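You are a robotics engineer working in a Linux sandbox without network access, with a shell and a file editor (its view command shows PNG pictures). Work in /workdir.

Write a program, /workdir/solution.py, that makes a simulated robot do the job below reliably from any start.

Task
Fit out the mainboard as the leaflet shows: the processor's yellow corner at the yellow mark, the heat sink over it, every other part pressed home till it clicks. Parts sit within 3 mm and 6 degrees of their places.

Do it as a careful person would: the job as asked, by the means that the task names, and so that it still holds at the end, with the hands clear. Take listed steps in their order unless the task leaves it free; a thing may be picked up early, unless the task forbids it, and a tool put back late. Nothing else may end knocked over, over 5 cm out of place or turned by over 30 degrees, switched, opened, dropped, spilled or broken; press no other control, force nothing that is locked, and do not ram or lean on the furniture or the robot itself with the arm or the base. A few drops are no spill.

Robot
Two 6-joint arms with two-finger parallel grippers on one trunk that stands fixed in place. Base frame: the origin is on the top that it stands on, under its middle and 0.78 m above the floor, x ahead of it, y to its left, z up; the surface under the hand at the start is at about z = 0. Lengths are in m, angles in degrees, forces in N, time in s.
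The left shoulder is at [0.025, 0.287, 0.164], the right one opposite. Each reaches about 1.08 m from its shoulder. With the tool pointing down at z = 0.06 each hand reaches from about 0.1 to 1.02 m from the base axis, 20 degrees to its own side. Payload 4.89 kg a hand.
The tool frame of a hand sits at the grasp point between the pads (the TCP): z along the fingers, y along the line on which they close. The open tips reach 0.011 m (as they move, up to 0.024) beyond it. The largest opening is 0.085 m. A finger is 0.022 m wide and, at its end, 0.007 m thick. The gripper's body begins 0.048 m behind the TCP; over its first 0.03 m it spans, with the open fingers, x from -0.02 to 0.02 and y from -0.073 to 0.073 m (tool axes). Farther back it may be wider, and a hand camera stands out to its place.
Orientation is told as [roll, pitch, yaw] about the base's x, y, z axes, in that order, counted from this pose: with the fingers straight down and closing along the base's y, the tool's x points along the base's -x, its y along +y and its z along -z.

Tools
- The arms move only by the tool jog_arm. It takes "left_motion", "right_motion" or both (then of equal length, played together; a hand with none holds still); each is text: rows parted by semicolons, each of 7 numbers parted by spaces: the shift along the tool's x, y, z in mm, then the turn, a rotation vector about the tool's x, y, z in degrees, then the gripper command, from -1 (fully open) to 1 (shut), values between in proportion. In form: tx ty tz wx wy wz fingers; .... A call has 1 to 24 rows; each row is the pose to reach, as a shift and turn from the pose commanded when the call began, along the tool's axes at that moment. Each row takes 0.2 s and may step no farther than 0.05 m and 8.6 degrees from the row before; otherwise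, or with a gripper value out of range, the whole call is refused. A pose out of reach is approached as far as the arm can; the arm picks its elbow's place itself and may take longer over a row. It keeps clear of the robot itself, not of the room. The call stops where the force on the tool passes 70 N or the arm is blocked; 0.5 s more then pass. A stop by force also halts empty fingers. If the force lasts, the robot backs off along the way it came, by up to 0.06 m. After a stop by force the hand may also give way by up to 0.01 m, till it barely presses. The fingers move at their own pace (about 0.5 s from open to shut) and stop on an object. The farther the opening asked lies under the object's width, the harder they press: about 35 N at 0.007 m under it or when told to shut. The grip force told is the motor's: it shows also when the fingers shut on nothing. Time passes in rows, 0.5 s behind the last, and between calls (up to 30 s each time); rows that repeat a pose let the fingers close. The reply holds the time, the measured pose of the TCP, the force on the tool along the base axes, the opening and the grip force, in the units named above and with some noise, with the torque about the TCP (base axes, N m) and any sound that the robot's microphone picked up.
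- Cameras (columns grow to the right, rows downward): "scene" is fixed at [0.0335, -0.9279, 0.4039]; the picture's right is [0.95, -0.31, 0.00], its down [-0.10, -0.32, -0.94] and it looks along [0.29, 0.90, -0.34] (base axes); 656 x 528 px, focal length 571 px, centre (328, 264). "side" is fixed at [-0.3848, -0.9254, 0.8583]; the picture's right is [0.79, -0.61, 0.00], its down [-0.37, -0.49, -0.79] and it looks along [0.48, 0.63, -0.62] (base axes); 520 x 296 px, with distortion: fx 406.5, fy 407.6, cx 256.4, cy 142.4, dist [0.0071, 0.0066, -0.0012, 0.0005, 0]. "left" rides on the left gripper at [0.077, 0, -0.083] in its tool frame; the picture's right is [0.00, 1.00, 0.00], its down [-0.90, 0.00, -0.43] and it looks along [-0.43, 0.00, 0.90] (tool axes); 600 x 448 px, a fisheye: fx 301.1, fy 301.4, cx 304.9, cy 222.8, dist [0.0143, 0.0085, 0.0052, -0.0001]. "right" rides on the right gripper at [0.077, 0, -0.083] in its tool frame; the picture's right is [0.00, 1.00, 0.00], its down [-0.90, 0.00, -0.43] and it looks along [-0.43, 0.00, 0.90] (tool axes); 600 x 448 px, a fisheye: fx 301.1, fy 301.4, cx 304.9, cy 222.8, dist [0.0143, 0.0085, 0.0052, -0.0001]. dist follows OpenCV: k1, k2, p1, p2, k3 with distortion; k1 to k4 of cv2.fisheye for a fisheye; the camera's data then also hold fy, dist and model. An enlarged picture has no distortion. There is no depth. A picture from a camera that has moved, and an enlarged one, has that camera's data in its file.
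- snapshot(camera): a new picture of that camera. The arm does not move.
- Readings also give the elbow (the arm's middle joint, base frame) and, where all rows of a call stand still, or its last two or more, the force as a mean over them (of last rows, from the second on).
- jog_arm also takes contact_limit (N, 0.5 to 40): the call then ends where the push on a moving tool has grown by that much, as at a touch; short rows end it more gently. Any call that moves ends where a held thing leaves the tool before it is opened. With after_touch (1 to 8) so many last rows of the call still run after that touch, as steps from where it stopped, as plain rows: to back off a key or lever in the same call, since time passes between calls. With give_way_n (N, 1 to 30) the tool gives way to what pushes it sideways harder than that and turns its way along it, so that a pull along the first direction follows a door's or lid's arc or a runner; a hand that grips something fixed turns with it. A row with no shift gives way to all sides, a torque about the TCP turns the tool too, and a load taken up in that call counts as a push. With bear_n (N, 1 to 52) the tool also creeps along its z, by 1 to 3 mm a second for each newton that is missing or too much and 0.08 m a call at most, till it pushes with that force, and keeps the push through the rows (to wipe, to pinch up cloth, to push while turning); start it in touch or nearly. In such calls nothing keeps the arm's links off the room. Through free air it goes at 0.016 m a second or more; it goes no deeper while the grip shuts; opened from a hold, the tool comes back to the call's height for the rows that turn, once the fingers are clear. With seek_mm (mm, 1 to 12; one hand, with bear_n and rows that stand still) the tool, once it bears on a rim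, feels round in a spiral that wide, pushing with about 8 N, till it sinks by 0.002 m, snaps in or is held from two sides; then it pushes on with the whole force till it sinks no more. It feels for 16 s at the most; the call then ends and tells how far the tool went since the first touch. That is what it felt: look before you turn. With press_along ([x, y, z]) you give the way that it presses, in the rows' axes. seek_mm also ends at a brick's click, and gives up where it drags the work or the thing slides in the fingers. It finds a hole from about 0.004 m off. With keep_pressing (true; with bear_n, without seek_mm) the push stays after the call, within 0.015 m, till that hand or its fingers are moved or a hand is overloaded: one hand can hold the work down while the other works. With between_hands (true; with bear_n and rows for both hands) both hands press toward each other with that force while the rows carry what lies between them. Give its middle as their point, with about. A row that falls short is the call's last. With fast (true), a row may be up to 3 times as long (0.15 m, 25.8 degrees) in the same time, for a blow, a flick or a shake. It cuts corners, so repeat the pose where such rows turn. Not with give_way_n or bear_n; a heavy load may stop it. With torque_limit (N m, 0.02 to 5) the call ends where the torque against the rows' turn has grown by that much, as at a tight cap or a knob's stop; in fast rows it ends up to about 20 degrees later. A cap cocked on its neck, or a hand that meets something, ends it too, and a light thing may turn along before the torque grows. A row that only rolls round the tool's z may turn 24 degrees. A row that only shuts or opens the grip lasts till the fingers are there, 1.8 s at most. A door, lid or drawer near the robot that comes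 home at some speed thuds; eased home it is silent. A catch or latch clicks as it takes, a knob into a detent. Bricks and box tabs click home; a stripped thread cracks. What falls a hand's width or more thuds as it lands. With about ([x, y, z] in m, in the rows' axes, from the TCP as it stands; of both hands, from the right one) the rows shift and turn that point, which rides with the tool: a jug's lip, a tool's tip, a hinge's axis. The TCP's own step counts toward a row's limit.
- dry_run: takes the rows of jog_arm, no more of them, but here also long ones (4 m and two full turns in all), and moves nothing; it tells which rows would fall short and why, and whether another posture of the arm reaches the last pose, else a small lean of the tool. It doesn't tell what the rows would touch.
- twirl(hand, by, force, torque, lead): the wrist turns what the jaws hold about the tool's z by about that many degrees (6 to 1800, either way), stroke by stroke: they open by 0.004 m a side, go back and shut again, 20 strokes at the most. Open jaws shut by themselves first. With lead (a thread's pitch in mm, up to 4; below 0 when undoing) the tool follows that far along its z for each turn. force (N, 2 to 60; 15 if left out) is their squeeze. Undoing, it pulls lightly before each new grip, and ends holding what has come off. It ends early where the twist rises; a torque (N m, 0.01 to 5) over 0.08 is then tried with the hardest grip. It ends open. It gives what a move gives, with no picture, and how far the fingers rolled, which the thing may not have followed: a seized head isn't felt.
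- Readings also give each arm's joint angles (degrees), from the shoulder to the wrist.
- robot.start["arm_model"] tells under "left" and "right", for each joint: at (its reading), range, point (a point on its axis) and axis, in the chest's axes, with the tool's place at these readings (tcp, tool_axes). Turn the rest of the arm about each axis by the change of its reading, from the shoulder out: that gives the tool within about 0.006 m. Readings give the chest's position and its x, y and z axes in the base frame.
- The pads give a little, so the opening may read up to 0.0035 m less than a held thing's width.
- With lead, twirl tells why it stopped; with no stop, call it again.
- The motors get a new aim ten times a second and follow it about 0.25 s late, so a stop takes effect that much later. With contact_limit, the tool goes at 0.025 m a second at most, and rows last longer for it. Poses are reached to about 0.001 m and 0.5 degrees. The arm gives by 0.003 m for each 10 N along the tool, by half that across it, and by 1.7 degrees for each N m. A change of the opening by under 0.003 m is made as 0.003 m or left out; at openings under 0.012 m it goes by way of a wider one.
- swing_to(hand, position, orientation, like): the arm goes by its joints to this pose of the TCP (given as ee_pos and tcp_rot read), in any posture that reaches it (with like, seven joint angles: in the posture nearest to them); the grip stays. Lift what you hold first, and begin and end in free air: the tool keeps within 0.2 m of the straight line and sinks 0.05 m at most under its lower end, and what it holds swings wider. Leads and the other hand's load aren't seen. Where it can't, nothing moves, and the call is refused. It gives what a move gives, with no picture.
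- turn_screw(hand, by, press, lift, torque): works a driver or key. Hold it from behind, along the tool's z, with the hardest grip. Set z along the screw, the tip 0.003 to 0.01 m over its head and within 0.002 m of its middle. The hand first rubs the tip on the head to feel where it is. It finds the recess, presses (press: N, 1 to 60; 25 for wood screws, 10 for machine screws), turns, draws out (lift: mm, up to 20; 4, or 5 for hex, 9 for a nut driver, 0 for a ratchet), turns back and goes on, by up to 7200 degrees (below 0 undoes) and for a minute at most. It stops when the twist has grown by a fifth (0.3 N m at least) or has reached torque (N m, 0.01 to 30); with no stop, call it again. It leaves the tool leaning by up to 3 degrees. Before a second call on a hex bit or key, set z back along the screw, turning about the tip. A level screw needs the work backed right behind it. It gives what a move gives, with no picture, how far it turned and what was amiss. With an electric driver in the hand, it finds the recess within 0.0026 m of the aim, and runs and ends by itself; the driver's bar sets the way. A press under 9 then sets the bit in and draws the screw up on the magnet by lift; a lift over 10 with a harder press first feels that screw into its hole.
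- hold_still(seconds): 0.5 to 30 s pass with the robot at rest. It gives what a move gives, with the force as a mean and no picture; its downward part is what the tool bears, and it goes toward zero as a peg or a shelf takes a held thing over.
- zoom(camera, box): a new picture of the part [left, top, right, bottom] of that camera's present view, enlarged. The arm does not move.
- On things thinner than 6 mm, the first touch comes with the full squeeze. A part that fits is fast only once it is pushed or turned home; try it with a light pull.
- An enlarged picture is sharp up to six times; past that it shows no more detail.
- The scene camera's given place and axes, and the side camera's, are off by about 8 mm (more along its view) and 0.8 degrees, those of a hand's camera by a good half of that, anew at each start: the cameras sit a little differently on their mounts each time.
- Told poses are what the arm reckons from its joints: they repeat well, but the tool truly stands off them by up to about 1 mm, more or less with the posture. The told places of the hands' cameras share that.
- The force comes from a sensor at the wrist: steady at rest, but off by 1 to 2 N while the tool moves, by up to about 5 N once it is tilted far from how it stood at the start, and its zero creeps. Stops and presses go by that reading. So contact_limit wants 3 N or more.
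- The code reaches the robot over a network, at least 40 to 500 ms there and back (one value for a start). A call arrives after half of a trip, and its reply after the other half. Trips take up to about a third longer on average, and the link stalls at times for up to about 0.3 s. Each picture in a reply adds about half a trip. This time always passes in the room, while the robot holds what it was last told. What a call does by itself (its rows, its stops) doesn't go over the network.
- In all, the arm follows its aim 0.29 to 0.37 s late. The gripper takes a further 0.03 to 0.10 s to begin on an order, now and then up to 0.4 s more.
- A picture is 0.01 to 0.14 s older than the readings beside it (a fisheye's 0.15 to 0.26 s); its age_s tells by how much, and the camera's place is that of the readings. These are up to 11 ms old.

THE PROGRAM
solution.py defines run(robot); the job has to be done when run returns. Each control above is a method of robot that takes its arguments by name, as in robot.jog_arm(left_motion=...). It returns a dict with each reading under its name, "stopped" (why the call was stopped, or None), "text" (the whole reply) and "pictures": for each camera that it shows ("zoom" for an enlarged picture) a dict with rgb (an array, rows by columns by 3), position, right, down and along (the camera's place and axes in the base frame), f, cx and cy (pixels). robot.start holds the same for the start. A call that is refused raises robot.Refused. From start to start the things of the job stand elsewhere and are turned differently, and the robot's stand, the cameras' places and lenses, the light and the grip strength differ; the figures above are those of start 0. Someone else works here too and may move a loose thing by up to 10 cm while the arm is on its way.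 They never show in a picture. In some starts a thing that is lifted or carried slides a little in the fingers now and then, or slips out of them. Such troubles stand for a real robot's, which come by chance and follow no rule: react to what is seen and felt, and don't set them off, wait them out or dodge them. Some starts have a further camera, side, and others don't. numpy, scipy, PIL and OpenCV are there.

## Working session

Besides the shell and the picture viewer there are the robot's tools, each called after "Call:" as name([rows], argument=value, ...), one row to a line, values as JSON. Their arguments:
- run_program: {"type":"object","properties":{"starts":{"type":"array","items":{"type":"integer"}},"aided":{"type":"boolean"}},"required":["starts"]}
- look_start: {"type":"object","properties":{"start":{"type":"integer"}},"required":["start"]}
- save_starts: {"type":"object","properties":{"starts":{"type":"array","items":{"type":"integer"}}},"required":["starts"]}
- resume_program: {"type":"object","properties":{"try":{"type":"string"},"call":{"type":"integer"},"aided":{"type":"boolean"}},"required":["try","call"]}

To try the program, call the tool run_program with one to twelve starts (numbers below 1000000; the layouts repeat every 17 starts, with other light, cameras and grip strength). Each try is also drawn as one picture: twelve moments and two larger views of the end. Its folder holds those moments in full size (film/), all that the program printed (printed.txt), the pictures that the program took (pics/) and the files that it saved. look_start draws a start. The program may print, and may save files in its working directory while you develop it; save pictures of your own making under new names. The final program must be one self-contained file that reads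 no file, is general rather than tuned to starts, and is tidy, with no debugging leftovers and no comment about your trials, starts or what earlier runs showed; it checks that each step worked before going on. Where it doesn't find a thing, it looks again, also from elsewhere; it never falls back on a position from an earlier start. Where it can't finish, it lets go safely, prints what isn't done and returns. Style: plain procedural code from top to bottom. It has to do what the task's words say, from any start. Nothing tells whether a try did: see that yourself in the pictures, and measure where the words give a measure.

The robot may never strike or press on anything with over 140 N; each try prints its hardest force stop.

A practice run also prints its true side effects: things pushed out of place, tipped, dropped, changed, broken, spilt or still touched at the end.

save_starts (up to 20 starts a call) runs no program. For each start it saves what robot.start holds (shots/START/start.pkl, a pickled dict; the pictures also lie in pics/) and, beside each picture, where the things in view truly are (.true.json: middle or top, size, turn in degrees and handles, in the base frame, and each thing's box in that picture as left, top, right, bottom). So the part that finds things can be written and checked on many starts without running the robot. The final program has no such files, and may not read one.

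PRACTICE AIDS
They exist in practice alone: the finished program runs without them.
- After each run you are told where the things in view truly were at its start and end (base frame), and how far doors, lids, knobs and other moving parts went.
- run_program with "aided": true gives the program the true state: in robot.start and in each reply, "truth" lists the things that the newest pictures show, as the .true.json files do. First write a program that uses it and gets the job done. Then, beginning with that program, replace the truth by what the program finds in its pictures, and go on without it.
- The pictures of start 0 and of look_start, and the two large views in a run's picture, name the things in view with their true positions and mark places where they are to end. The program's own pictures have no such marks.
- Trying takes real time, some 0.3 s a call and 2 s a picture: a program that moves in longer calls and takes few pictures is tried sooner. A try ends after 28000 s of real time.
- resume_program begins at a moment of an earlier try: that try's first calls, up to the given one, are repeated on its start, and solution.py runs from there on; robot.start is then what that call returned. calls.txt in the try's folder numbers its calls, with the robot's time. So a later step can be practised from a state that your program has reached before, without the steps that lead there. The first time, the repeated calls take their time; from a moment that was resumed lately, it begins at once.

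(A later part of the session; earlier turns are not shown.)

```bash
cd /workdir && cat src/c_arm.py src/d_things.py
```

```text
# ---------------------------------------------------------------- solids, to keep things clear of each other
# A solid is a box, rounded out by a radius, in one row: middle, three axes, half sizes, radius.


def solid(x0, x1, y0, y1, z0, z1, radius=0.0):
    low, high = np.array([x0, y0, z0], float), np.array([x1, y1, z1], float)
    return np.r_[(low + high) / 2, np.eye(3).ravel(), np.abs(high - low) / 2, radius]


def post(x, y, length, width, top, foot=0.0):
    return solid(x - length / 2, x + length / 2, y - width / 2, y + width / 2, foot, top)


def rod(a, b, radius):
    axes = frame(a, np.array([0.6, 0.7, 0.4]), b - a)[:3, :3].T
    return np.r_[(a + b) / 2, axes.ravel(), 0, 0, np.linalg.norm(b - a) / 2, radius]


def carried(pose, solids):
    solids = np.array(solids, float).reshape(-1, 16)
    solids[:, :3] = apply(pose, solids[:, :3])
    solids[:, 3:12] = (solids[:, 3:12].reshape(-1, 3, 3) @ pose[:3, :3].T).reshape(-1, 9)
    return solids


def grown(solids, by):
    return solids + by * np.eye(16)[15]


def gap(first, second, enough=30.0):
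    """The least distance between two sets of solids (rather too small than too large), up to enough."""
    reach1, reach2 = (np.einsum("nij,ni->nj", np.abs(s[:, 3:12].reshape(-1, 3, 3)), s[:, 12:15]) + s[:, 15:]
                      for s in (first, second))
    apart = second[None, :, :3] - first[:, None, :3]
    i, j = np.nonzero((np.abs(apart) - reach1[:, None] - reach2[None] < enough).all(axis=2))
    if len(i) == 0:
        return enough
    a, b, apart = first[i], second[j], apart[i, j]
    axes_a, axes_b = a[:, 3:12].reshape(-1, 3, 3), b[:, 3:12].reshape(-1, 3, 3)
    own = np.concatenate([axes_a, axes_b], axis=1)
    lines = np.concatenate([own, np.cross(axes_a[:, :, None], axes_b[:, None]).reshape(-1, 9, 3), apart[:, None],
                            apart[:, None] - own * (own @ apart[:, :, None])], axis=1)
    lines = unit(lines + 1e-7)
    widths = np.abs(lines @ own.transpose(0, 2, 1)) @ np.c_[a[:, 12:15], b[:, 12:15]][:, :, None]
    spaces = (np.abs(lines @ apart[:, :, None]) - widths)[:, :, 0].max(axis=1) - a[:, 15] - b[:, 15]
    return min(enough, spaces.min())


def behind(solids, points, eye):
    """Which of these points the solids hide from the eye."""
    if len(solids) == 0 or len(points) == 0:
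        return np.zeros(len(points), bool)
    sight = rod(eye, points.mean(axis=0), np.linalg.norm(points - points.mean(axis=0), axis=1).max())
    nearest = np.clip((solids[:, :3] - sight[:3]) @ sight[9:12], -sight[14], sight[14])[:, None] * sight[9:12] + sight[:3]
    solids = solids[np.linalg.norm(solids[:, :3] - nearest, axis=1) < np.linalg.norm(solids[:, 12:], axis=1) * 1.5 + sight[15]]
    axes, half = solids[:, 3:12].reshape(-1, 3, 3), np.maximum(solids[:, 12:15] + 0.85 * solids[:, 15:] - 0.4, 0)
    origin = np.einsum("nij,nj->ni", axes, eye - solids[:, :3])
    way = ((points - eye) @ axes.reshape(-1, 3).T).reshape(len(points), -1, 3) + 1e-9
    middle, spread = -origin / way, half / np.abs(way)
    enter, leave = (middle - spread).max(axis=2), (middle + spread).min(axis=2)
    return ((enter < leave) & (enter > 0) & (enter < 1)).any(axis=1)


# ---------------------------------------------------------------- the arms

HANDS = ("right", "left")
OTHER = dict(left="right", right="left")
MIRROR = dict(right=np.eye(4), left=np.diag([1.0, -1, 1, 1]))
SHOULDER = np.array([60.0, -420, 164])  # of the right arm; the left one is its mirror image
UPPER_ARM, FOREARM, WRIST_OFFSET, WRIST, TOOL_LENGTH = 426.2, 392.0, 134.0, 100.0, 242.1
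JOINT_RANGE = np.array([[-165, 165], [-90, 107], [12, 158], [-60, 265], [22, 158], [-173, 173]])
DOWN = turn(EY, 180)
WIDEST = 85.0


def joints_for(hand, tool):
    """The joint angles for this pose of the tool, or None where it is out of reach."""
    tool = MIRROR[hand] @ tool
    x, z = tool[:3, 0], tool[:3, 2]
    wrist = tool[:3, 3] - TOOL_LENGTH * z - SHOULDER
    radius = np.hypot(wrist[0], wrist[1])
    if radius < WRIST_OFFSET + 25:
        return None
    q1 = np.arctan2(wrist[1], wrist[0]) - np.arcsin(WRIST_OFFSET / radius)
    out, side = np.array([np.cos(q1), np.sin(q1), 0]), np.array([-np.sin(q1), np.cos(q1), 0])
    back = unit(np.cross(side, z))
    ahead, up = (wrist + WRIST * back) @ out, (wrist + WRIST * back)[2]
    bend = (ahead ** 2 + up ** 2 - UPPER_ARM ** 2 - FOREARM ** 2) / (2 * UPPER_ARM * FOREARM)
    if abs(bend) > 1:
        return None
    q3 = np.arccos(bend)
    q2 = np.arctan2(ahead, up) - np.arctan2(FOREARM * np.sin(q3), UPPER_ARM + FOREARM * bend)
    q = np.degrees([q1, q2, q3, q2 + q3 + np.arctan2(-back[2], -back @ out), np.arccos(np.clip(side @ z, -1, 1)),
                    np.arctan2(np.cross(back, x) @ z, back @ x)])
    q[0] = wrapped(q[0])
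    return q if (q > JOINT_RANGE[:, 0]).all() and (q < JOINT_RANGE[:, 1]).all() else None


def arm_at(hand, q):
    """The tool's pose at these joint angles, and the links as solids, from the shoulder outward."""
    q1, q2, q3, q4, q5, q6 = np.radians(q)
    out, side = np.array([np.cos(q1), np.sin(q1), 0]), np.array([-np.sin(q1), np.cos(q1), 0])
    elbow = SHOULDER + UPPER_ARM * (np.sin(q2) * out + np.cos(q2) * EZ)
    joint = elbow + FOREARM * (np.sin(q2 + q3) * out + np.cos(q2 + q3) * EZ)
    back = -np.cos(q4 - q2 - q3) * out - np.sin(q4 - q2 - q3) * EZ
    wrist = joint + WRIST_OFFSET * side - WRIST * back
    z = np.cos(q5) * side + np.sin(q5) * np.cross(back, side)
    x = np.cos(q6) * back + np.sin(q6) * np.cross(z, back)
    flip = np.diag(MIRROR[hand])[:3]
    links = [(SHOULDER, SHOULDER + 160 * side, 62), (SHOULDER + 138 * side, elbow + 138 * side, 52),
             (elbow, elbow + 160 * side, 62), (elbow, joint, 45),
             (joint - 15 * side, joint + WRIST_OFFSET * side, 44), (wrist + 125 * back, wrist, 44),
             (wrist - 25 * z, wrist + 70 * z, 44)]
    return (frame(flip * (wrist + TOOL_LENGTH * z), flip * x, flip * z),
            np.array([rod(flip * a, flip * b, radius) for a, b, radius in links]))


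def tip_ahead(opening):
    """How far the finger tips reach beyond the TCP."""
    return np.sqrt(57.15 ** 2 - (opening / 2 - 6) ** 2) - 33.15


@cache
def finger_solids(narrow, wide):
    """The room that the fingers take, in the tool's frame, while they go from one opening to the other."""
    inner, outer, tip, root = narrow / 2, wide / 2, tip_ahead(narrow), tip_ahead(wide) - 37
    solids = []
    for side in (-1, 1):
        solids += [solid(-half, half, side * inner, side * (outer + thick), back, front) for half, thick, back, front in
                   ((11, 6.5, root, tip), (7.3, 13, root, tip - 5), (17, 31, root - 20, tip - 37))]
        joint, knuckle = np.array([0, side * (outer + 24), root - 10]), np.array([0, side * (52 + wide / 7), -64 - wide / 4])
        solids += [*carried(frame(joint, EX, knuckle - joint), solid(-17, 17, -10, 10, 0, np.linalg.norm(knuckle - joint) + 9))]
    return np.array(solids)


HAND_BODY = np.array([solid(-21, 21, -46, 46, -92, -48), solid(-30, 30, -34, 34, -135, -85, 10),
                      solid(-56, -35, -25, 25, -120, -82), solid(38, 92, -20, 20, -122, -84, 4)])
FOOT = np.array([rod(SHOULDER * [1, s, 0], SHOULDER * [1, s, z], radius)
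                 for s in (-1, 1) for z, radius in ((0.05, 78), (1.1, 63))])

OWN_ROOM = 10.0  # how far the robot keeps from itself, at the least

# ---------------------------------------------------------------- talking to the robot

now = dict(clicks=0)  # the robot, its newest reply, the hand at work, and how many clicks have been heard
commanded = {}  # by hand: the pose last commanded, and how many readings bear it out
opening_asked = dict(left=WIDEST, right=WIDEST)
held = dict(left=None, right=None)  # a thing's name, and its pose in the tool's frame


def tool_of(hand):
    pose = shift(*np.array(now["reply"][hand + "_ee_pos"]) * 1000)
    pose[:3, :3] = Rotation.from_euler("xyz", now["reply"][hand + "_tcp_rot"], degrees=True).as_matrix()
    return pose @ DOWN


def joints_of(hand):
    return np.delete(np.array(now["reply"][hand + "_joint angles"], float), 2)


def opening_of(hand):
    return now["reply"][hand + "_width"] * 1000


def call(control, **arguments):
    """Uses one of the robot's controls, and counts the clicks that it hears."""
    reply = getattr(now["robot"], control)(**arguments)
    now["clicks"] += any(text.startswith("heard") and "snap" in text for text in reply["text"].splitlines())
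    return reply


def rows_text(hand, poses):
    """The rows for these poses. Their turns run on past half a circle without a jump."""
    rows, last = [], np.zeros(3)
    for pose in poses:
        step = to_step(inverse(aim_of(hand)) @ pose)
        last = min((step[3:], step[3:] - 360 * unit(step[3:])), key=lambda turned: np.linalg.norm(turned - last))
        rows.append([*step[:3], *last, np.clip(1 - 2 * opening_asked[hand] / WIDEST, -1, 1)])
    return {hand + "_motion": "; ".join(" ".join(f"{number:.3f}" for number in row) for row in rows)}


def robot_agrees(hand, poses):
    """Asks the robot whether it would follow this path to its end."""
    some = [poses[n] for n in np.unique(np.linspace(0, len(poses) - 1, 24).round().astype(int))]
    try:
        return "fall short" not in call("dry_run", **rows_text(hand, some))["text"]
    except now["robot"].Refused:
        return True


def jog(hand, poses, opening=None, **options):
    """Leads the tool through these poses, a row each. Gives why it was stopped, or None.

    Rows count from the commanded pose. That isn't told, so it is reckoned along and drawn toward the readings.
    """
    if opening is not None:
        opening_asked[hand] = opening
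    while poses:
        aim, readings = commanded.get(hand, (tool_of(hand), 1))
        steps = [to_step(inverse(aim) @ pose) for pose in poses[:24]]
        steps = steps[:next((n for n, step in enumerate(steps) if np.linalg.norm(step[3:]) > 160), 24)]
        now["reply"] = call("jog_arm", **rows_text(hand, poses[:len(steps)]), **options)
        aim = poses[len(steps) - 1]
        miss = to_step(inverse(aim) @ tool_of(hand))
        if now["reply"]["stopped"] or "bear_n" in options or np.abs(miss).max() > 2:
            commanded[hand] = tool_of(hand), 1
        elif np.abs(steps).max() > 1:
            commanded[hand] = between(aim, tool_of(hand), 1 / (readings + 1)), min(readings + 1, 4)
        if now["reply"]["stopped"] or np.linalg.norm(miss[:3]) > 6 or np.linalg.norm(miss[3:]) > 3:
            return now["reply"]["stopped"] or "fell short"
        poses = poses[len(steps):]
    return None


def aim_of(hand):
    return commanded.get(hand, (tool_of(hand), 1))[0]


def between(start, goal, share):
    return start @ from_step(to_step(inverse(start) @ goal) * share)


def line(start, goal, stride=40.0):
    step = to_step(inverse(start) @ goal)
    count = int(max(np.linalg.norm(step[:3]) / stride, np.linalg.norm(step[3:]) / 7)) + 1
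    return [between(start, goal, (n + 1) / count) for n in range(count)]


def slide(hand, goal, stride=20.0, **options):
    return jog(hand, line(aim_of(hand), goal, stride), **options)


def set_fingers(hand, opening):
    return jog(hand, [aim_of(hand)], opening)


# ---------------------------------------------------------------- what the things look like
# A part's frame has its origin in the middle of what it rests on when it is fitted, and z up.
# The board's frame has its origin on the bench under the processor's socket, x toward the regulators' seats.

QUARTERS = [turn(EZ, 90 * n) for n in range(4)]
HALVES = QUARTERS[::2]
CORNERS = [(x, y) for x in (-1, 1) for y in (-1, 1)]


def moved(pose, pieces):
    return [apply(pose, piece) for piece in pieces]


def finned(length, width, height, count):
    return [block(0, 0, length, width, 0, 2.4)] + [block(0, y, length, 1.5, 2.4, height)
                                                   for y in np.linspace(0.75 - width / 2, width / 2 - 0.75, count)]


def plate(x, y, length, width):
    return np.vstack([block(x, y, length, width, 0, 7), block(x, y, length - 2, width - 2, 7, 8)])


def well(x, y, length, width, foot, top, wall, chamfer=1.5):
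    """Four walls round a hole, with a chamfer at its mouth."""
    a, b = length / 2, width / 2
    cut = [(0, foot), (0, top), (wall - chamfer, top), (wall, top - chamfer), (wall, foot)]
    return ([np.array([[x + u, y + s * (b - v), z] for u in (-a, a) for v, z in cut]) for s in (-1, 1)]
            + [np.array([[x + s * (a - v), y + u, z] for u in (wall - b, b - wall) for v, z in cut]) for s in (-1, 1)])


def corner_guides(x, y, length, width, foot, top, leg, wall):
    return [box(x + u * length / 2, x + u * (length / 2 - p), y + v * width / 2, y + v * (width / 2 - q), foot, top)
            for u, v in CORNERS for p, q in ((leg, wall), (wall, leg))]


def bounds(pieces):
    return [solid(*np.c_[piece.min(axis=0), piece.max(axis=0)].ravel()) for piece in pieces]


def kind(pieces, solids=None, **more):
    shape = make_shape(pieces, max(0.8, np.ptp(np.vstack(pieces), axis=0).max() / 90))
    low, high = shape["corners"].min(axis=0), shape["corners"].max(axis=0)
    return dict(shape=shape, solids=np.array(bounds(pieces) if solids is None else solids), middle=(low + high) / 2,
                size=high - low, radius=np.linalg.norm(high - low) / 2, **more)


def card_kind(tab, rear, front, top, cooler):
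    """Its gold tab, its plate, its bracket, its cooler and its connector."""
    return kind([box(-0.8, 0.8, -tab / 2, tab / 2, 0, 9), box(-0.8, 0.8, rear, front, 9, top),
                 box(-15, 2.6, front, front + 2, 5.8, top + 12), box(-11, -0.8, -cooler / 2, cooler / 2, 17, top - 4.2),
                 box(-12.6, -0.8, front - 16, front, 19.7, 36)], top=top, front=front)


MEMORY_ROWS = (-66, -88, 66, 88)
CAPACITORS = [(-57, y) for y in range(-42, 43, 12)] + [(-140, -50), (-140, 10), (-120, 20), (-120, 30)]
CELL_CLIPS = [piece for n in range(4) for piece in
              moved(shift(-129, -26) @ turn(EZ, 45 + 90 * n), [box(10.4, 13.2, -2.5, 2.5, 12, 20)])]
SEAT_GUIDES = (corner_guides(0, 0, 44.2, 44.2, 17, 20, 10, 2.5) + corner_guides(-115, -80, 39, 39, 12, 18, 7, 2)
               + corner_guides(65, -26, 19.1, 47.1, 12, 18, 7, 2) + corner_guides(65, 26, 19.1, 47.1, 12, 18, 7, 2))
BOARD_FITTINGS = ([block(0, 0, 44.2, 44.2, 12, 16.8), block(-115, -80, 31, 30, 12, 14)]
                  + [block(65, y, 11, 38, 12, 14) for y in (-26, 26)]
                  + [block(-78, y, 6, 7, 12, 24) for y in MEMORY_ROWS]
                  + [cone(2.5, 2.5, 12, 32, 0, y, 12) for y in (-40, 40)] + [cone(8.5, 8.5, 12, 17, -129, -26)])
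BOARD_WELLS = ([(40 * u, 40 * v, 10, 10, 12, 21.4, 2.65) for u, v in CORNERS] + [(-91, -46, 11.6, 11.6, 12, 19, 3.05)]
               + [(-5, y, 139.6, 7.7, 12, 21, 2.8) for y in MEMORY_ROWS]
               + [(-95, 47, 8.2, 91, 12, 22, 3), (-135, 72, 8.2, 41, 12, 22, 3)])
HOLDER_WELLS = [(19, -4, 8.2, 91, 8, 16.5, 3), (-19, 10, 8.2, 41, 8, 16.5, 3)]
RACK_WELLS = [(0, y, 139.6, 7.7, 8, 16, 2.8) for y in (-40.5, -13.5, 13.5, 40.5)]
TRAY_WELLS = [(100, y, 11.4, 11.4, 8, 17.2, 3.35) for y in (4, -32, -68, -104)] + [(100, -143.8, 12.1, 12.1, 8, 14.6, 3.27)]


def fixture_kind(pieces, wells, more_solids=()):
    return kind(pieces + [piece for row in wells for piece in well(*row)],
                bounds(pieces) + [post(*row[:4], row[5]) for row in wells] + list(more_solids))


KINDS = {
    "processor": kind([block(0, 0, 37.5, 37.5, 0, 1.2), block(0, 0, 36.4, 29, 1.2, 4.4),
                       prism([(-17.5, 13.5), (-6, 13.5), (-17.5, 2)], 4.4, 4.5)]),
    "regulator heat sink": kind(finned(14, 42, 24, 11), [post(0, 0, 14, 42, 24)]),
    "chipset heat sink": kind(finned(34, 34, 18, 9), [post(0, 0, 34, 34, 18)]),
    "beeper": kind([cone(7, 7, 0, 11.2), cone(7, 6.2, 11.2, 12), cone(4.55, 4.55, 12, 12.05), cone(2.4, 2.4, -4.5, 0),
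                    cone(1.6, 2.4, -5.5, -4.5)], [post(0, 0, 14, 14, 12), post(0, 0, 4.8, 4.8, 0, -5.5)]),
    "coin cell": kind([cone(10, 10, 0, 3.2)]),
    "memory stick": kind([block(0, 0, 133, 1.3, 0, 9), box(-66.5, -46.3, -2.6, 2.6, 9, 35.6), box(-46.3, 66.5, -2.6, 2.6, 9, 35.6)]
                         + [block(12 * n - 35.7, 0, 2.1, 4, 35.6, 35.7) for n in range(8)],
                         [post(0, 0, 133, 1.3, 9), post(0, 0, 133, 5.2, 35.6, 9)]),
    "round heat sink": kind([prism([(u * p, v * q) for u, v in CORNERS for p, q in ((48, 43), (46.5, 46.5), (43, 48))], 0, 3),
                             block(0, 0, 55.8, 55.8, 27, 30), cone(12, 12, 30, 30.1)]
                            + corner_guides(0, 0, 55.8, 55.8, 30, 35, 12, 2.4)
                            + [cone(2.9, 2.9, 3, 3.05, x, y, 12) for x in (-40, 0, 40) for y in (-40, 40)],
                            [post(0, 0, 96, 96, 3), post(0, 0, 55.8, 55.8, 30)]
                            + bounds(corner_guides(0, 0, 55.8, 55.8, 30, 35, 12, 2.4))),
    "push pin": kind([cone(7, 7, 10, 23.2), cone(7, 6.2, 23.2, 24), cone(5.5, 7, 8, 10), cone(5.5, 5.5, 0, 8),
                      cone(2, 2, -7, 0), cone(1.1, 2, -8.5, -7)],
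                     [post(0, 0, 14, 14, 24), post(0, 0, 4, 4, 0, -8.5)]),
    "fan": kind([block(0, 0, 50, 50, 0, 15), cone(23, 23, 15, 15.05), cone(9, 9, 15, 15.1)], [post(0, 0, 50, 50, 15)]),
    "blue card": card_kind(84, -68.3, 78.3, 58, 67.4),
    "yellow card": card_kind(34, -35.8, 53, 54, 24.2),
    "board": fixture_kind([box(-162, 92, -138, 154, 0, 8)] + BOARD_FITTINGS + SEAT_GUIDES + CELL_CLIPS
                          + [block(0, 0, 34, 34, 16.8, 17), cone(4, 4, 17, 17.1, -129, -26, 12),
                             prism([(-34, 34), (-18, 34), (-34, 18)], 12, 12.8)], BOARD_WELLS,
                          [solid(-150, 80, -114, 130, 0, 12), solid(-64, 73, 108, 132, 0, 38),
                           solid(-66, -12, -115, -104, 0, 27), *[post(x, y, 7, 7, 22) for x, y in CAPACITORS],
                           *[post(-5, y, 140, 7, 21) for y in (-99, -77, 77, 99)],
                           *[post(x, y, 26, 26, 17) for x in (-144, 74) for y in (-109, 125)]]),
    "tray": fixture_kind([plate(45.5, -68, 155, 200)], TRAY_WELLS, [post(0, 0, 28, 28, 14.8), post(0, -58, 14, 14, 14.8)]),
    "rack": fixture_kind([plate(0, 0, 156, 112)], RACK_WELLS),
    "holder": fixture_kind([plate(0, 0, 80, 176)], HOLDER_WELLS),
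    "leaflet": kind([box(0, 192, -208, 208, 0, 1.5), apply(turn(EY, 26), box(0, 1.5, -208, 208, 0, 315))],
                    [*carried(turn(EY, 25), solid(0, 16, -208, 208, 0, 325)), solid(0, 192, -208, 208, 0, 2),
                     solid(100, 192, -170, 170, 0, 200)]),
}
ROOM = np.array([solid(-150, 1200, -1500, 1200, -50, 0), solid(-45, 45, -45, 45, 0, 130, 10), solid(-90, -90, 0, 0, 0, 450, 45),
                 solid(800, 1500, -1500, 1200, 0, 700)])
NEXT_STATION = np.array([solid(150, 800, -1500, -585, 0, 130), solid(520, 800, -1500, -640, 0, 300)])  # y from the board
LEAFLET_ZONE = carried(shift(530) @ turn(EY, 24), solid(0, 250, -350, 350, 0, 335))  # kept clear of till it is found

things = {}  # by name: kind and pose
fitted = {}  # by a part's name: its step of the job


def solids_of(name):
    return carried(things[name]["pose"], KINDS[things[name]["kind"]]["solids"])


def middle_of(name):
    return apply(things[name]["pose"], KINDS[things[name]["kind"]]["middle"])


def arm_solids(hand, q, working_end):
    tool, links = arm_at(hand, q)
    return np.vstack([links, carried(tool, HAND_BODY), carried(tool, working_end)])


def in_hand(name):
    return any(load and load[0] == name for load in held.values())


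def on_bench(but=()):
    """The solids of the arms' feet and of all things that aren't in a hand."""
    return np.vstack([FOOT] + [solids_of(name) for name in things if name not in but and not in_hand(name)])


def standing_about(but=()):
    """All solids that an arm has to keep clear of, apart from the arms."""
    next_station = carried(shift(y=things["board"]["pose"][1, 3] if "board" in things else 0), NEXT_STATION)
    return np.vstack([ROOM, next_station, grown(FOOT, OWN_ROOM), on_bench(but)] + [LEAFLET_ZONE] * ("leaflet" not in things))
```

```bash
cd /workdir && cat src/e_move.py src/f_look.py
```

```text
# ---------------------------------------------------------------- getting about

LOW_THINGS = np.array([solid(-150, 1200, -1500, 1200, -50, 30)])  # where things may lie that haven't been seen
ASIDE, BEHIND = np.array([-60, -18, 95, 77, 90]), np.array([-162, 5, 65, 70, 90])  # postures of a waiting arm


def arm_room(hand, tool, around):
    """By how much the arm keeps clear of these solids, of itself and of its joints' ends; below 0 where it doesn't."""
    q = joints_for(hand, tool)
    if q is None:
        return -99.0
    links, body = arm_at(hand, q)[1], carried(tool, HAND_BODY)
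    outer = np.vstack([body, carried(tool, finger_solids(WIDEST, WIDEST)), links[4:]])
    return min(gap(body, around) - 5, gap(links[2:], around) - 12, gap(body, links[3:5]) - 5,
               gap(outer, np.vstack([links[:2], FOOT])) - OWN_ROOM, 2 * np.abs(q[:, None] - JOINT_RANGE).min() - 8)


def working_end(hand):
    """The fingers and what they hold, as solids in the tool's frame."""
    fingers = finger_solids(*sorted((opening_of(hand), max(opening_of(hand), opening_asked[hand]))))
    if held[hand]:
        return np.vstack([fingers, carried(held[hand][1], KINDS[things[held[hand][0]]["kind"]]["solids"])])
    return fingers


def sweep(hand, start, goal, straight):
    """Poses from start to goal along which the joints turn evenly: on a straight line, or round the arm's base."""
    first, last = joints_for(hand, start), joints_for(hand, goal)
    if first is None or last is None:
        return None
    base = apply(MIRROR[hand], SHOULDER)
    a, b = start[:3, 3] - base, goal[:3, 3] - base
    poses = []
    for share in np.linspace(0, 1, 61):
        pose = arm_at(hand, first + share * (last - first))[0]
        way = a + share * (b - a)
        if not straight:
            way[:2] = (pose[:3, 3] - base)[:2]
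        pose[:3, 3] = base + way
        poses.append(pose)
    return poses


def paced(poses, stride):
    """Rows along this path that start and end gently."""
    steps = [to_step(inverse(a) @ b) for a, b in zip(poses, poses[1:])]
    run = np.cumsum([0] + [max(np.linalg.norm(s[:3]) / stride, np.linalg.norm(s[3:]) / 7.5) + 1e-9 for s in steps])
    marks = np.linspace(0, run[-1], int(run[-1]) + 2)[1:-1] if run[-1] < 2 else np.linspace(0.5, run[-1] - 0.5, int(run[-1]) + 1)
    places = np.interp(marks, run, np.arange(len(poses)))
    return [between(poses[int(n)], poses[int(n) + 1], n % 1) for n in places] + [poses[-1]]


def path_is_clear(hand, poses, around):
    """The working end may begin and end close to things, but has to keep well clear of them on the way."""
    end = working_end(hand)
    own = np.vstack([around, LOW_THINGS])
    at_ends = [gap(carried(pose, end), own) for pose in (poses[0], poses[-1])]
    least = min(0.0, *(arm_room(hand, pose, around) - 0.5 for pose in (poses[0], poses[-1])))
    joints = [joints_for(hand, pose) for pose in poses]
    if any(q is None for q in joints) or np.abs(np.diff(joints, axis=0)).max() > 25:
        return False
    for pose, q in zip(poses, joints):
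        if arm_room(hand, pose, around) < least:
            return False
        need = min(12, *(room - 0.5 + 0.3 * np.linalg.norm((pose - at)[:2, 3])
                         for room, at in zip(at_ends, (poses[0], poses[-1]))))
        if gap(carried(pose, end), np.vstack([own, arm_at(hand, q)[1][:2]])) < need:
            return False
    return True


def leg(hand, start, goal, around, before=()):
    """Rows that follow those before from one pose up, across and down to another, as low as is safe; else None."""
    for height in (0, 70, 100, 140, 190, 260, 340, 420):
        if height == 0 or height > min(start[2, 3], goal[2, 3]):
            up, over = (shift(z=max(0, height - pose[2, 3])) @ pose for pose in (start, goal))
            for straight in (True, False):
                across = sweep(hand, up, over, straight)
                poses = [start, *line(start, up), *across[1:-1], over, *line(over, goal)] if across else None
                if poses and path_is_clear(hand, [start] + paced(poses, 15), around):
                    rows = [*before, *paced(poses, 30 if held[hand] else 45)]
                    if robot_agrees(hand, rows):
                        return rows
    return None


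def route(hand, goal):
    """Rows that lead the tool to the goal, if need be by way of a posture with the arm drawn in."""
    other = arm_solids(OTHER[hand], joints_of(OTHER[hand]), working_end(OTHER[hand]))
    start, around = aim_of(hand), np.vstack([standing_about(), grown(other, OWN_ROOM)])
    if arm_room(hand, goal, around) < -3:
        return None
    rows, last = leg(hand, start, goal, around), joints_for(hand, goal)
    for swing, wrist in ((10, last[5]), (last[0], last[5]), (-30, joints_of(hand)[5]), (35, 0)):
        if rows is None:
            via = arm_at(hand, [swing, -18, 103, 85, 90, wrist])[0]
            first = leg(hand, start, via, around)
            rows = first and leg(hand, via, goal, around, first)
    return rows


def is_across(hand, pose):
    """Whether this is well on the other arm's side."""
    return (MIRROR[hand] @ pose)[1, 3] > 200


def is_parked(hand, posture):
    return np.abs(joints_of(hand)[:5] - posture).max() < 6


def park(hand, posture):
    """Swings an arm out of the other one's way."""
    if not (held[hand] or is_parked(hand, BEHIND) or is_parked(hand, posture)):
        jog(hand, route(hand, arm_at(hand, [*posture, np.clip(joints_of(hand)[5], -90, 90)])[0]) or [])


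def travel(hand, goal, onward=()):
    """Takes the tool through free air to a goal from which it can go on to these poses. Gives why it didn't, or None."""
    if now.get("hand") != hand or is_across(hand, goal):
        park(OTHER[hand], BEHIND if is_across(hand, goal) else ASIDE)
        now["hand"] = hand
    for _ in range(2):
        rows = route(hand, goal)
        if rows and (not onward or robot_agrees(hand, [*rows, *onward])):
            return jog(hand, rows)
        if is_parked(OTHER[hand], BEHIND):
            break
        park(OTHER[hand], BEHIND)
    return "no way there"


def all_round(hand, but=()):
    """All that this hand has to keep clear of, when the other arm is as far out of its way as it gets."""
    return np.vstack([standing_about(but), grown(arm_at(OTHER[hand], [*BEHIND, 0])[1], OWN_ROOM)])


# ---------------------------------------------------------------- looking with a hand's camera

CAMERA = frame([77, 0, -83], EY, np.array([-0.4292, 0, 0.9033]))  # in the tool's frame, as drawn
mount = dict(left=CAMERA, right=CAMERA)  # how each camera truly sits


def zoom(hand, points):
    """An enlarged picture that takes in these points."""
    lens, tool = now["robot"].start["pictures"][hand], tool_of(hand)
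    wide = dict(pose=tool @ mount[hand], f=np.array([lens["f"], lens["fy"]]),
                centre=np.array([lens["cx"], lens["cy"]]), dist=list(lens["dist"]))
    pixels, size = project(wide, points), np.array(lens["rgb"].shape[1::-1])
    half = np.clip(np.ptp(pixels, axis=0).max() / 2, 30, size.min() / 2)
    middle = np.clip((pixels.min(axis=0) + pixels.max(axis=0)) / 2, half, size - half)
    picture = call("zoom", camera=hand, box=[float(n) for n in (*(middle - half), *(middle + half))])["pictures"]["zoom"]
    return dict(rgb=picture["rgb"], pose=wide["pose"], f=picture["f"], centre=np.array([picture["cx"], picture["cy"]]) - 0.5,
                hand=hand, tool=tool, opening=opening_of(hand), subject=points, covers=[],
                arms=np.vstack([arm_at(side, joints_of(side))[1] for side in HANDS]))


def ball(centre, radius):
    return centre + radius * np.vstack([np.eye(3), -np.eye(3)])


def with_covers(view, name):
    """Notes in the view what may stand in front of this thing."""
    load = held[view["hand"]]
    own = finger_solids(view["opening"], view["opening"])
    if load and load[0] != name:
        own = np.vstack([own, carried(load[1], KINDS[things[load[0]]["kind"]]["solids"])])
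    view["covers"] = np.vstack([on_bench([name]), carried(view["tool"], own)])
    return view


def fit_thing(name, views, slack, axes, starts=(), favour=0.65, reaches=(2.0, 1.2, 0.7, 0.5)):
    """Fits a thing to these views, from its known pose on and, with less favour, from these others.

    Gives the best pose and its score.
    """
    shape, views = KINDS[things[name]["kind"]]["shape"], [with_covers(view, name) for view in views]
    fits = [fit_edges(shape, start, views, slack, reaches, axes) for start in (things[name]["pose"], *starts)]
    return fits[np.argmax([score * (favour if number else 1) for number, (_, score) in enumerate(fits)])]


def round_about(pose, by=2.5):
    return [shift(*apply(quarter, by * EX)) @ pose for quarter in QUARTERS]


def aimed_at(centre, distance, slant, azimuth):
    """The tool's pose when its camera looks at this point from there."""
    side = turn(EZ, azimuth)
    toward = (side @ turn(EY, slant))[:3, 2]
    return frame(centre + distance * toward, -side[:3, 1], -toward) @ inverse(CAMERA)


def viewpoint(hand, points, distance, name=None, unlike=(), slants=(25, 5, 45)):
    """The nearest pose of the tool from which the camera sees these points, from another side than those given."""
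    centre, start = points.mean(axis=0), joints_of(hand)
    around, options = all_round(hand), []
    covers = on_bench([name])
    for slant in slants:
        for azimuth in range(0, 360, 20):
            tool = aimed_at(centre, distance, slant, azimuth)
            q, toward = joints_for(hand, tool), apply(tool, CAMERA[:3, 3]) - centre
            if q is not None and all(angle_between(toward, other) > 28 for other in unlike):
                options.append((np.abs(q - start).max() + 3 * abs(slant - slants[0]), tool))
    best = (np.inf, None)
    for effort, tool in sorted(options, key=lambda option: option[0]):
        if effort < best[0] and gap(carried(tool, working_end(hand)), around) > 12 and arm_room(hand, tool, around) > 14:
            eye, own = apply(tool, CAMERA[:3, 3]), arm_at(hand, joints_for(hand, tool))[1][:2]
            effort += 300 * behind(np.vstack([covers, own]), points, eye).mean()
            best = min(best, (effort, tool), key=lambda option: option[0])
    return best[1]


def look_round(hand, points, name=None, count=2, nearest=155):
    """Enlarged pictures of these points from several sides."""
    centre = points.mean(axis=0)
    radius = np.linalg.norm(points - centre, axis=1).max()
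    views, sides = [], []
    for _ in range(count + 2):
        tools = (viewpoint(hand, points, distance + radius, name, sides) for distance in nearest + np.array([0, 65, 165]))
        tool = next((tool for tool in tools if tool is not None), None)
        if tool is None or len(views) == count:
            break
        sides.append(apply(tool, CAMERA[:3, 3]) - centre)
        opening_asked[hand] = WIDEST
        if travel(hand, tool) is None:
            views.append(zoom(hand, ball(centre, 1.15 * radius + 10)))
    return views


def outline_of(name):
    """The corners of the box round a thing, drawn in a little."""
    form = KINDS[things[name]["kind"]]
    return apply(things[name]["pose"], form["middle"] + 0.45 * form["size"] * box(-1, 1, -1, 1, -1, 1))
```

```bash
cd /workdir && cat src/g_plan.py src/h_calib.py
```

```text
# ---------------------------------------------------------------- how each part is taken and where it goes

SPINS = [turn(EZ, degrees) for degrees in range(0, 360, 15)]
ALL_ROUND = range(-180, 180, 15)


def pinches(centre, closing, width, face, tilts, depths, offsets=(0,), up=EZ, drawback=0.0):
    """Ways to take a part by two opposite faces, each with a cost that falls as more of the face is under the pads.

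    face gives their half sizes, across and up. The tool is tilted about the line on which it closes;
    its tips go past the centre by a depth, and it stands beside it by an offset.
    """
    axes = frame(np.array(centre, float), np.cross(closing, up), up)
    grid = np.linspace(-0.95, 0.95, 20)
    points = np.array([[u * face[0], 0, v * face[1]] for u in grid for v in grid])
    found = []
    for tilt in tilts:
        way = turn(EY, tilt) @ DOWN
        across, ahead = points @ way[:3, 0], points @ way[:3, 2]
        for depth in depths:
            for offset in offsets:
                inset = np.minimum(11 - np.abs(across - offset), depth - ahead)
                area = 4 * face[0] * face[1] * np.clip(inset / 1.5, 0, 1).mean()
                cost = drawback + 15 / np.sqrt(area + 1e-3) + 0.04 * abs(offset)
                found += [dict(pose=axes @ way @ shift(offset, 0, depth - tip_ahead(width)) @ side, width=width, cost=cost,
                               way=(int(np.argmax(closing)), tilt, n)) for n, side in enumerate(HALVES)
                          if area > min(14, 2 * face[0] * face[1])]
    return found


def card_pinches(name):
    front, top = KINDS[name]["front"], KINDS[name]["top"]
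    return (pinches((0, 0, top - 1.5), EX, 3, (30, 1.5), (0,), (1.3,))
            + pinches((-6.2, front + 1, top + 6), EY, 2, (8.8, 6), range(-180, 180, 10), range(0, 8), range(-9, 10), drawback=3)
            + pinches((0, 0, top / 2), EZ, top, (10, 0.8), (0, 180), (1.5, 2.5, 5, 8), up=EX, drawback=3))


STEPS = (0, -3, 3, -5, 5, -7, 7, -9, 9)
# turns: how the part may be turned and still be the same. entry: how far over its seat it begins to meet it.
# clicks: whether it has to be pressed home. stands: where it can be stood up, if not on the bench.
# short: how far over its seat it is let go, to be pressed home afterwards. lean: how far the tool may lean at its seat.
HANDLING = {
    "processor": dict(turns=[np.eye(4)], entry=3, clicks=False,
                      stands=("tray", [shift(z=14.8) @ quarter for quarter in QUARTERS]),
                      grasps=pinches((0, 0, 2.2), EX, 37.5, (15, 2.2), (0,), (1.9, 1.2))
                      + pinches((0, 0, 2.2), EX, 37.5, (15, 2.2), ALL_ROUND, (-4, -2, 0, 1.2, 3), STEPS, drawback=1)),
    "regulator heat sink": dict(turns=HALVES, entry=4, clicks=True,
                                grasps=pinches((0, 0, 13), EX, 14, (20, 11), (0, -15, 15), (3, 0, -3))
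                                + pinches((0, 0, 12), EX, 14, (20, 11), range(30, 331, 15), (-10, -5, 0), drawback=0.5)
                                + pinches((0, 0, 12), EY, 42, (7, 12), ALL_ROUND, (-3, 0, 3, 5), STEPS, drawback=0.3)),
    "chipset heat sink": dict(turns=HALVES, entry=4, clicks=True,
                              grasps=[grasp for closing in (EY, EX) for grasp in
                                      pinches((0, 0, 9), closing, 34, (17, 9), ALL_ROUND, (-2, 1, 4), (0, -5, 5))]),
    "beeper": dict(turns=SPINS, entry=5.5, clicks=True,
                   stands=("tray", [shift(*TRAY_WELLS[4][:2], 14.6)]),
                   grasps=pinches((0, 0, 6), EY, 14, (2.5, 6), ALL_ROUND, (2, 3, 4, 5), STEPS)
                   + pinches((0, 0, 3.25), EZ, 17.5, (4, 4), (0, -15, 15), (4,), up=EX, drawback=2)),
    "coin cell": dict(turns=SPINS, entry=3.5, clicks=True, short=5.5, stands=("tray", [shift(0, -58, 14.8)]),
                      grasps=pinches((0, 0, 1.6), EY, 20, (8, 1.6), (0,), (2.2,))
                      + pinches((0, 0, 1.6), EY, 20, (8, 1.6), (0,), (1.0, 0.6), drawback=0.5)
                      + pinches((0, 0, 1.6), EY, 20, (3, 1.6), ALL_ROUND, (1, 2, 3, 4), STEPS, drawback=1)),
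    "memory stick": dict(turns=[np.eye(4)], entry=7, clicks=True,
                         stands=("rack", [shift(*row[:2], 8.2) @ half for row in RACK_WELLS for half in HALVES]),
                         grasps=pinches((0, 0, 24), EY, 5.2, (55, 11.6), (0, -15, 15), (2, -2), (0, -20, 20, -40, 40))
                         + [grasp for x in (-52, 0, 52) for grasp in
                            pinches((x, 0, 17.8), EZ, 35.6, (14, 2.6), (0, 180), (1.9, 1.3, 5), up=EY, drawback=1)]),
    "round heat sink": dict(turns=HALVES, entry=12.5, clicks=False,
                            grasps=[grasp for closing in (EX, EY) for grasp in
                                    pinches((0, 0, 28.5), closing, 55.8, (14, 1.5), (0,), (6,))]),
    "push pin": dict(turns=SPINS, entry=8.5, clicks=True,
                     stands=("tray", [shift(*row[:2], 17.2) for row in TRAY_WELLS[:4]]),
                     grasps=pinches((0, 0, 17), EY, 14, (2.5, 7), ALL_ROUND, (2, 3, 4, 5, 6.5), STEPS)
                     + pinches((0, 0, 7.75), EZ, 32.5, (4, 4), (0, -15, 15), (4,), up=EX, drawback=2)),
    "fan": dict(turns=QUARTERS, entry=5, clicks=True,
                grasps=pinches((0, 0, 7.5), EY, 50, (20, 7.5), ALL_ROUND, (-1, 2, 4), (0, -5, 5))),
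    "blue card": dict(turns=[np.eye(4)], entry=7.7, clicks=True, short=5.5, lean=72, grasps=card_pinches("blue card"),
                      stands=("holder", [shift(*HOLDER_WELLS[0][:2], 8.2) @ half for half in HALVES])),
    "yellow card": dict(turns=[np.eye(4)], entry=7.7, clicks=True, short=5.5, lean=72, grasps=card_pinches("yellow card"),
                        stands=("holder", [shift(*HOLDER_WELLS[1][:2], 8.2) @ half for half in HALVES])),
}

# The leaflet's steps in their order: the part, what it goes on, and its place there.
JOB = ([("processor", "board", shift(0, 0, 17))]
       + [("regulator heat sink", "board", shift(65, y, 14)) for y in (26, -26)]
       + [("chipset heat sink", "board", shift(-115, -80, 14)), ("beeper", "board", shift(-91, -46, 19)),
          ("coin cell", "board", shift(-129, -26, 17))]
       + [("memory stick", "board", shift(-5, y, 14.3)) for y in MEMORY_ROWS]
       + [("round heat sink", "board", shift(0, 0, 21.4))]
       + [("push pin", "round heat sink", shift(x, y, 3)) for x, y in ((40, 40), (-40, -40), (40, -40), (-40, 40))]
       + [("fan", "round heat sink", shift(0, 0, 30)),
          ("yellow card", "board", shift(-135, 72, 14.5)), ("blue card", "board", shift(-95, 47, 14.3))])


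# ---------------------------------------------------------------- planning a move


def lean_costs(poses, grasp, limit, low_camera):
    """For each pose of a part, what it costs that the tool leans, and that its camera is on the low side."""
    lean = np.degrees(np.arccos(np.clip(-poses[:, 2, :3] @ grasp["pose"][:3, 2], -1, 1)))
    dip = np.maximum(0, -poses[:, 2, :3] @ grasp["pose"][:3, 0])
    return np.where(lean <= limit, 1.5 * (lean / limit) ** 2 + low_camera * dip, np.inf)


def cheapest_reach(hand, grasp, poses, costs, around, wrist, known, finger_room=0.5):
    """Of these poses of a part, the one at which the hand holds it with most ease: its cost, number and wrist angle."""
    best = (np.inf, None, None)
    fingers = finger_solids(grasp["width"], grasp["width"] + 4)
    for n in np.argsort(costs):
        if costs[n] >= best[0]:
            break
        tool, key = poses[n] @ grasp["pose"], (hand, n, grasp["way"])
        if key not in known:
            passed = (tool, tool @ shift(z=-45), shift(z=25) @ tool)
            known[key] = min(arm_room(hand, pose, around) for pose in passed), joints_for(hand, tool)
        room, q = known[key]
        if room >= 0:
            cost = costs[n] + 0.05 * max(0, 15 - room) + abs(q[5] - wrist) / 500
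            room = gap(carried(tool, fingers), around, 4) if cost < best[0] else -99
            if room > finger_room and cost + 0.12 * (4 - room) ** 2 < best[0]:
                best = cost + 0.12 * (4 - room) ** 2, n, q[5]
    return best


def plan_move(name, targets, lean_limit, shunned=(), drawbacks=0.0):
    """The best hand and grasp to bring a part to one of these poses, or None.

    shunned lists what has failed: hands, hands with ways to grasp, and None for each time that no plan was found;
    then the fingers may brush other things. Gives the hand, the grasp, how the part's frame is turned for it,
    and the target's number.
    """
    if len(targets) == 0:
        return None
    handling, own = HANDLING[things[name]["kind"]], KINDS[things[name]["kind"]]["solids"]
    starts = things[name]["pose"] @ np.array(handling["turns"])
    targets = shift(z=handling.get("short", 0.7)) @ np.array(targets)
    around = {hand: all_round(hand, [name]) for hand in HANDS}
    ways, leans = {grasp["way"]: grasp for grasp in handling["grasps"]}, {}
    for way, grasp in ways.items():
        at_start, at_end = lean_costs(starts, grasp, 62, 0.2), lean_costs(targets, grasp, lean_limit, 1.5) + drawbacks
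        leans[way] = at_start.min() + at_end.min(), at_start, at_end
    options = [(grasp["cost"] + 0.8 * (hand != now["hand"]) + 0.3 * shunned.count(hand) + 2.0 * failures, hand, grasp)
               for grasp in handling["grasps"] for hand in HANDS if (failures := shunned.count((hand, grasp["way"]))) < 2]
    best, known_starts, known_ends = (np.inf, None), {}, {}
    for cost, hand, grasp in sorted(options, key=lambda option: option[0] + leans[option[2]["way"]][0]):
        least, at_start, at_end = leans[grasp["way"]]
        if cost + least >= best[0]:
            break
        if "fits" not in grasp:
            grasp["fits"] = gap(carried(grasp["pose"], finger_solids(grasp["width"] + 2, grasp["width"] + 6)), own, 1) > 0.9
        if not grasp["fits"]:
            continue
        first, start, wrist = cheapest_reach(hand, grasp, starts, at_start, around[hand], joints_of(hand)[5], known_starts,
                                             0.5 - min(2, shunned.count(None)))
        if cost + first + at_end.min() < best[0]:
            second, end, _ = cheapest_reach(hand, grasp, targets, at_end, around[hand], wrist, known_ends)
            if cost + first + second < best[0]:
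                best = cost + first + second, (hand, grasp, handling["turns"][start], end)
    return best[1]


def free_spots(name, count=5):
    """Places on the bench with room round them, near the part and the board."""
    radius = KINDS[things[name]["kind"]]["radius"]
    around = standing_about([name])[1:]
    spots = [np.array([x, y, 0.0]) for x in range(160, 661, 25) for y in range(-480, 481, 25)]
    spots.sort(key=lambda spot: np.linalg.norm(spot - middle_of(name)) + 1.2 * np.linalg.norm(spot - middle_of("board")))
    chosen = []
    for spot in spots:
        if len(chosen) < count and all(np.linalg.norm(spot - other) > 70 for other in chosen):
            if gap(rod(spot, spot + 60 * EZ, radius)[None], around) > 24:
                chosen.append(spot)
    return chosen


def resting_poses(name, attitudes):
    """The part's poses when it is laid on the bench at a free spot, turned in one of these ways."""
    form = KINDS[things[name]["kind"]]
    poses = []
    for spot in free_spots(name):
        for attitude in attitudes:
            centred = attitude @ shift(*-form["middle"])
            lowest = apply(centred, form["shape"]["corners"])[:, 2].min()
            poses += [shift(*spot[:2], -lowest) @ turn(EZ, yaw) @ centred for yaw in range(0, 360, 45)]
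    return poses


def placed_on(fixture, places):
    """The poses of these places on a fixture, or on the bench."""
    return (things[fixture]["pose"] if fixture else np.eye(4)) @ np.array(places).reshape(-1, 4, 4)


def free_stands(name):
    """Where the part can be stood upright: on what, and its poses there."""
    handling, own = HANDLING[things[name]["kind"]], KINDS[things[name]["kind"]]["solids"]
    if "stands" not in handling:
        return None, resting_poses(name, [np.eye(4)])
    fixture, places = handling["stands"]
    if fixture not in things:
        return None, []
    around = standing_about([name, fixture])
    return fixture, [place @ spin for place in places for spin in handling["turns"]
                     if gap(carried(things[fixture]["pose"] @ place, own), around) > 2]


def lying_places(name):
    return None, resting_poses(name, steady_attitudes(name))


def offers_at(meeting, giver, grasp, grasps, around):
    """The grasps by which the other hand can take a part that is held out in this pose, the best first."""
    tool = meeting @ grasp["pose"]
    if tool[2, 2] > -0.2 or arm_room(giver, tool, around) < 15:
        return []
    arm = arm_solids(giver, joints_for(giver, tool), finger_solids(grasp["width"], grasp["width"]))
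    around = np.vstack([around, grown(arm, OWN_ROOM)])
    return [offer for offer in sorted(grasps, key=lambda offer: offer["cost"])
            if offer["way"][:2] == (1, 0) and abs((offer["pose"] - grasp["pose"])[0, 3]) > 65
            and all(arm_room(OTHER[giver], meeting @ offer["pose"] @ shift(z=-back), around) > 15 for back in (0, 45))]


def plan_hand_over(name):
    """A hand and a grasp by which to hold a part out, the part's pose then, and the other hand's grasps; or None."""
    grasps, pose = HANDLING[things[name]["kind"]]["grasps"], things[name]["pose"][None]
    around = standing_about([name])
    meetings = [shift(x, 0, z) @ quarter @ turn(EX, roll) for x, z in ((330, 130), (280, 190))
                for quarter in HALVES + QUARTERS[1::2] for roll in (45, -45)]
    takings = [(grasp["cost"] + cheapest_reach(hand, grasp, pose, lean_costs(pose, grasp, 62, 0), around, 0, {})[0], hand, grasp)
               for hand in HANDS for grasp in grasps if grasp["width"] > 20 and abs(grasp["pose"][0, 3]) > 20]
    for cost, giver, grasp in sorted(takings, key=lambda taking: taking[0] + 2 * is_across(taking[1], pose[0])):
        for meeting in meetings if cost < np.inf else []:
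            offers = offers_at(meeting, giver, grasp, grasps, around)
            if offers:
                return giver, grasp, meeting, offers
    return None


# ---------------------------------------------------------------- finding out how the hands' cameras sit


def level_grid(low, high, z, pitch):
    """Points on a level, in rows by y and columns by x."""
    x, y = np.meshgrid(np.arange(low[0], high[0], pitch), np.arange(low[1], high[1], pitch))
    return np.dstack([x, y, np.full(x.shape, float(z))])


def features(view, grid):
    """Marked spots in the picture as it would be from straight above: places on the grid, descriptions, pixels."""
    pixels = project(view, grid).astype(np.float32)
    grey = cv2.cvtColor(sample(view["rgb"], pixels), cv2.COLOR_RGB2GRAY)
    sift = cv2.SIFT_create(3000, contrastThreshold=0.02)
    spots = {spot.pt: cv2.KeyPoint(*spot.pt, spot.size, 0, spot.response, spot.octave)
             for spot in sift.detect(grey, in_picture(view, pixels, 8).astype(np.uint8))}
    spots, descriptions = sift.compute(grey, list(spots.values()))
    places = np.array([spot.pt for spot in spots]).reshape(-1, 2) - 0.25
    return places, descriptions, sample(pixels, places)


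def feature_tracks(views, centre):
    """Rows of a spot's number, a view's number and the pixel, for spots of the first view that others show too."""
    grid = level_grid(centre - 100, centre + 100, centre[2], 0.22)
    (places, descriptions, pixels), *others = [features(view, grid) for view in views]
    rows = [[n, 0, *pixel] for n, pixel in enumerate(pixels)]
    for number, other in enumerate(others, 1):
        for best, second in cv2.BFMatcher().knnMatch(descriptions, other[1], k=2):
            if best.distance < 0.7 * second.distance and np.linalg.norm(places[best.queryIdx] - other[0][best.trainIdx]) < 120:
                rows.append([best.queryIdx, number, *other[2][best.trainIdx]])
    rows = np.array(rows)
    spot = rows[:, 0].astype(int)
    return rows[np.bincount(spot)[spot] >= 4]


def ray_misses(guess, tools, seen_in, ways, spot, weight):
    """By how much the rays to each spot miss their common point.

    The guess holds how the camera sits, and how far the tool stood off its reading at each view.
    """
    poses, offsets = tools @ CAMERA @ from_step(guess[:6]), guess[6:].reshape(-1, 3)
    eyes, ways = (poses[:, :3, 3] + offsets)[seen_in, :, None], poses[seen_in, :3, :3] @ ways[:, :, None]
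    across = (np.eye(3) - ways * ways.transpose(0, 2, 1)) * np.sqrt(weight)[:, None, None]
    normal, side = np.zeros((spot.max() + 1, 3, 3)), np.zeros((spot.max() + 1, 3, 1))
    np.add.at(normal, spot, across @ across)
    np.add.at(side, spot, across @ across @ eyes)
    points = np.linalg.solve(normal + 1e-12 * np.eye(3), side)
    return np.r_[(across @ (points[spot] - eyes)).ravel(), 0.3 * offsets.ravel()]


def fit_mount(views, centre):
    """How the camera sits, from views of the board; None where they don't agree."""
    rows = feature_tracks(views, centre)
    if len(rows) < 150:
        return None
    spot, seen_in = np.unique(rows[:, 0], return_inverse=True)[1], rows[:, 1].astype(int)
    ways = np.array([rays(dict(views[n], pose=np.eye(4)), pixel) for n, pixel in zip(seen_in, rows[:, 2:])])
    tools, guess, weight = np.array([view["tool"] for view in views]), np.zeros(6 + 3 * len(views)), np.ones(len(rows))
    for tolerance in (3, 1, 0.5, 0.3, 0.3):
        fit = least_squares(ray_misses, guess, args=(tools, seen_in, ways, spot, weight), max_nfev=6)
        guess, miss = fit.x, np.linalg.norm(fit.fun.reshape(-1, 3)[:len(rows)], axis=1) / np.sqrt(weight)
        weight = 1 / (1 + (miss / tolerance) ** 2) ** 2
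    DEBUG("mount", guess[:6], len(rows), np.median(miss), np.abs(guess[6:]).max())
    return CAMERA @ from_step(guess[:6]) if np.median(miss) < 0.25 else None


PAD_OUTLINE = [(side * x + 0.1, tip_ahead(WIDEST) + z) for side in (-1, 1)
               for x, z in ((11, -37), (11, -3.5), (9, -0.5), (7, 0.5))]
OPEN_PADS = make_shape([np.array([[x, side * y, z] for x, z in PAD_OUTLINE for y in (42.5, 49)]) for side in (-1, 1)], 0.7)


def tied_to_fingers(camera, views):
    """Shifts the camera so that the open fingers are where these pictures show them."""
    seen = [dict(view, pose=camera, covers=[]) for view in views]
    pose, score = fit_edges(OPEN_PADS, np.eye(4), seen, (2, 2, 2, 0, 0, 0), (3, 2, 1.2, 0.7, 0.5))
    DEBUG("fingers", pose[:3, 3], score)
    return inverse(pose) @ camera if score > 0.4 else camera


# From where the board is looked at: the point aimed at, counted from its middle, the distance, slant and azimuth.
BOARD_VIEWS = [(0, 0, 290, 5, 180), (-70, 60, 220, 25, 140), (50, 70, 185, 25, 100), (0, 0, 210, 35, 70),
               (40, -40, 280, 5, 40), (-20, 0, 180, 10, 110), (0, 0, 180, 25, 180), (-50, -50, 300, 30, 160),
               (-60, -70, 200, 40, 220), (60, -60, 240, 20, 260), (-30, 40, 180, 10, 300), (0, 0, 260, 25, 325)]


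def calibrate(hand, centre, wide_views):
    """Finds out how this hand's camera sits. Tells whether that worked."""
    side, views = 1 if hand == "right" else -1, []
    for x, y, distance, slant, azimuth in BOARD_VIEWS:
        if travel(hand, aimed_at(centre + [x, side * y, 0], distance, slant, side * azimuth)) is None:
            views.append(zoom(hand, ball(centre, 90 if views else 105)))
            DEBUG("save", f"cal_{hand}{len(views):02d}", views[-1])
    camera = fit_mount(views, centre) if len(views) > 4 else None
    if camera is not None:
        mount[hand] = tied_to_fingers(camera, wide_views)
    return camera is not None


# Over which points the right hand looks at the bench; the left one looks at their mirror images.
STATIONS = [(640, -480), (640, -310), (490, -100), (490, -290), (490, -480), (340, -480), (340, -290), (340, -100),
            (170, -100), (180, -280), (200, -480)]


def survey(hand, aside=0):
    """Pictures of this hand's half of the bench, from above; from points that lie so much aside of the usual ones."""
    views, opening_asked[hand] = [], WIDEST
    for x, y in STATIONS:
        centre = apply(MIRROR[hand], [x - aside / 2, y + aside, 0])
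        patch = level_grid(centre - 130, centre + 131, 10, 65).reshape(-1, 3)
        tool = viewpoint(hand, patch, 390, slants=(0, 15, 30))
        if tool is not None and travel(hand, tool) is None:
            views.append(zoom(hand, ball(centre, 200)))
    return views
```

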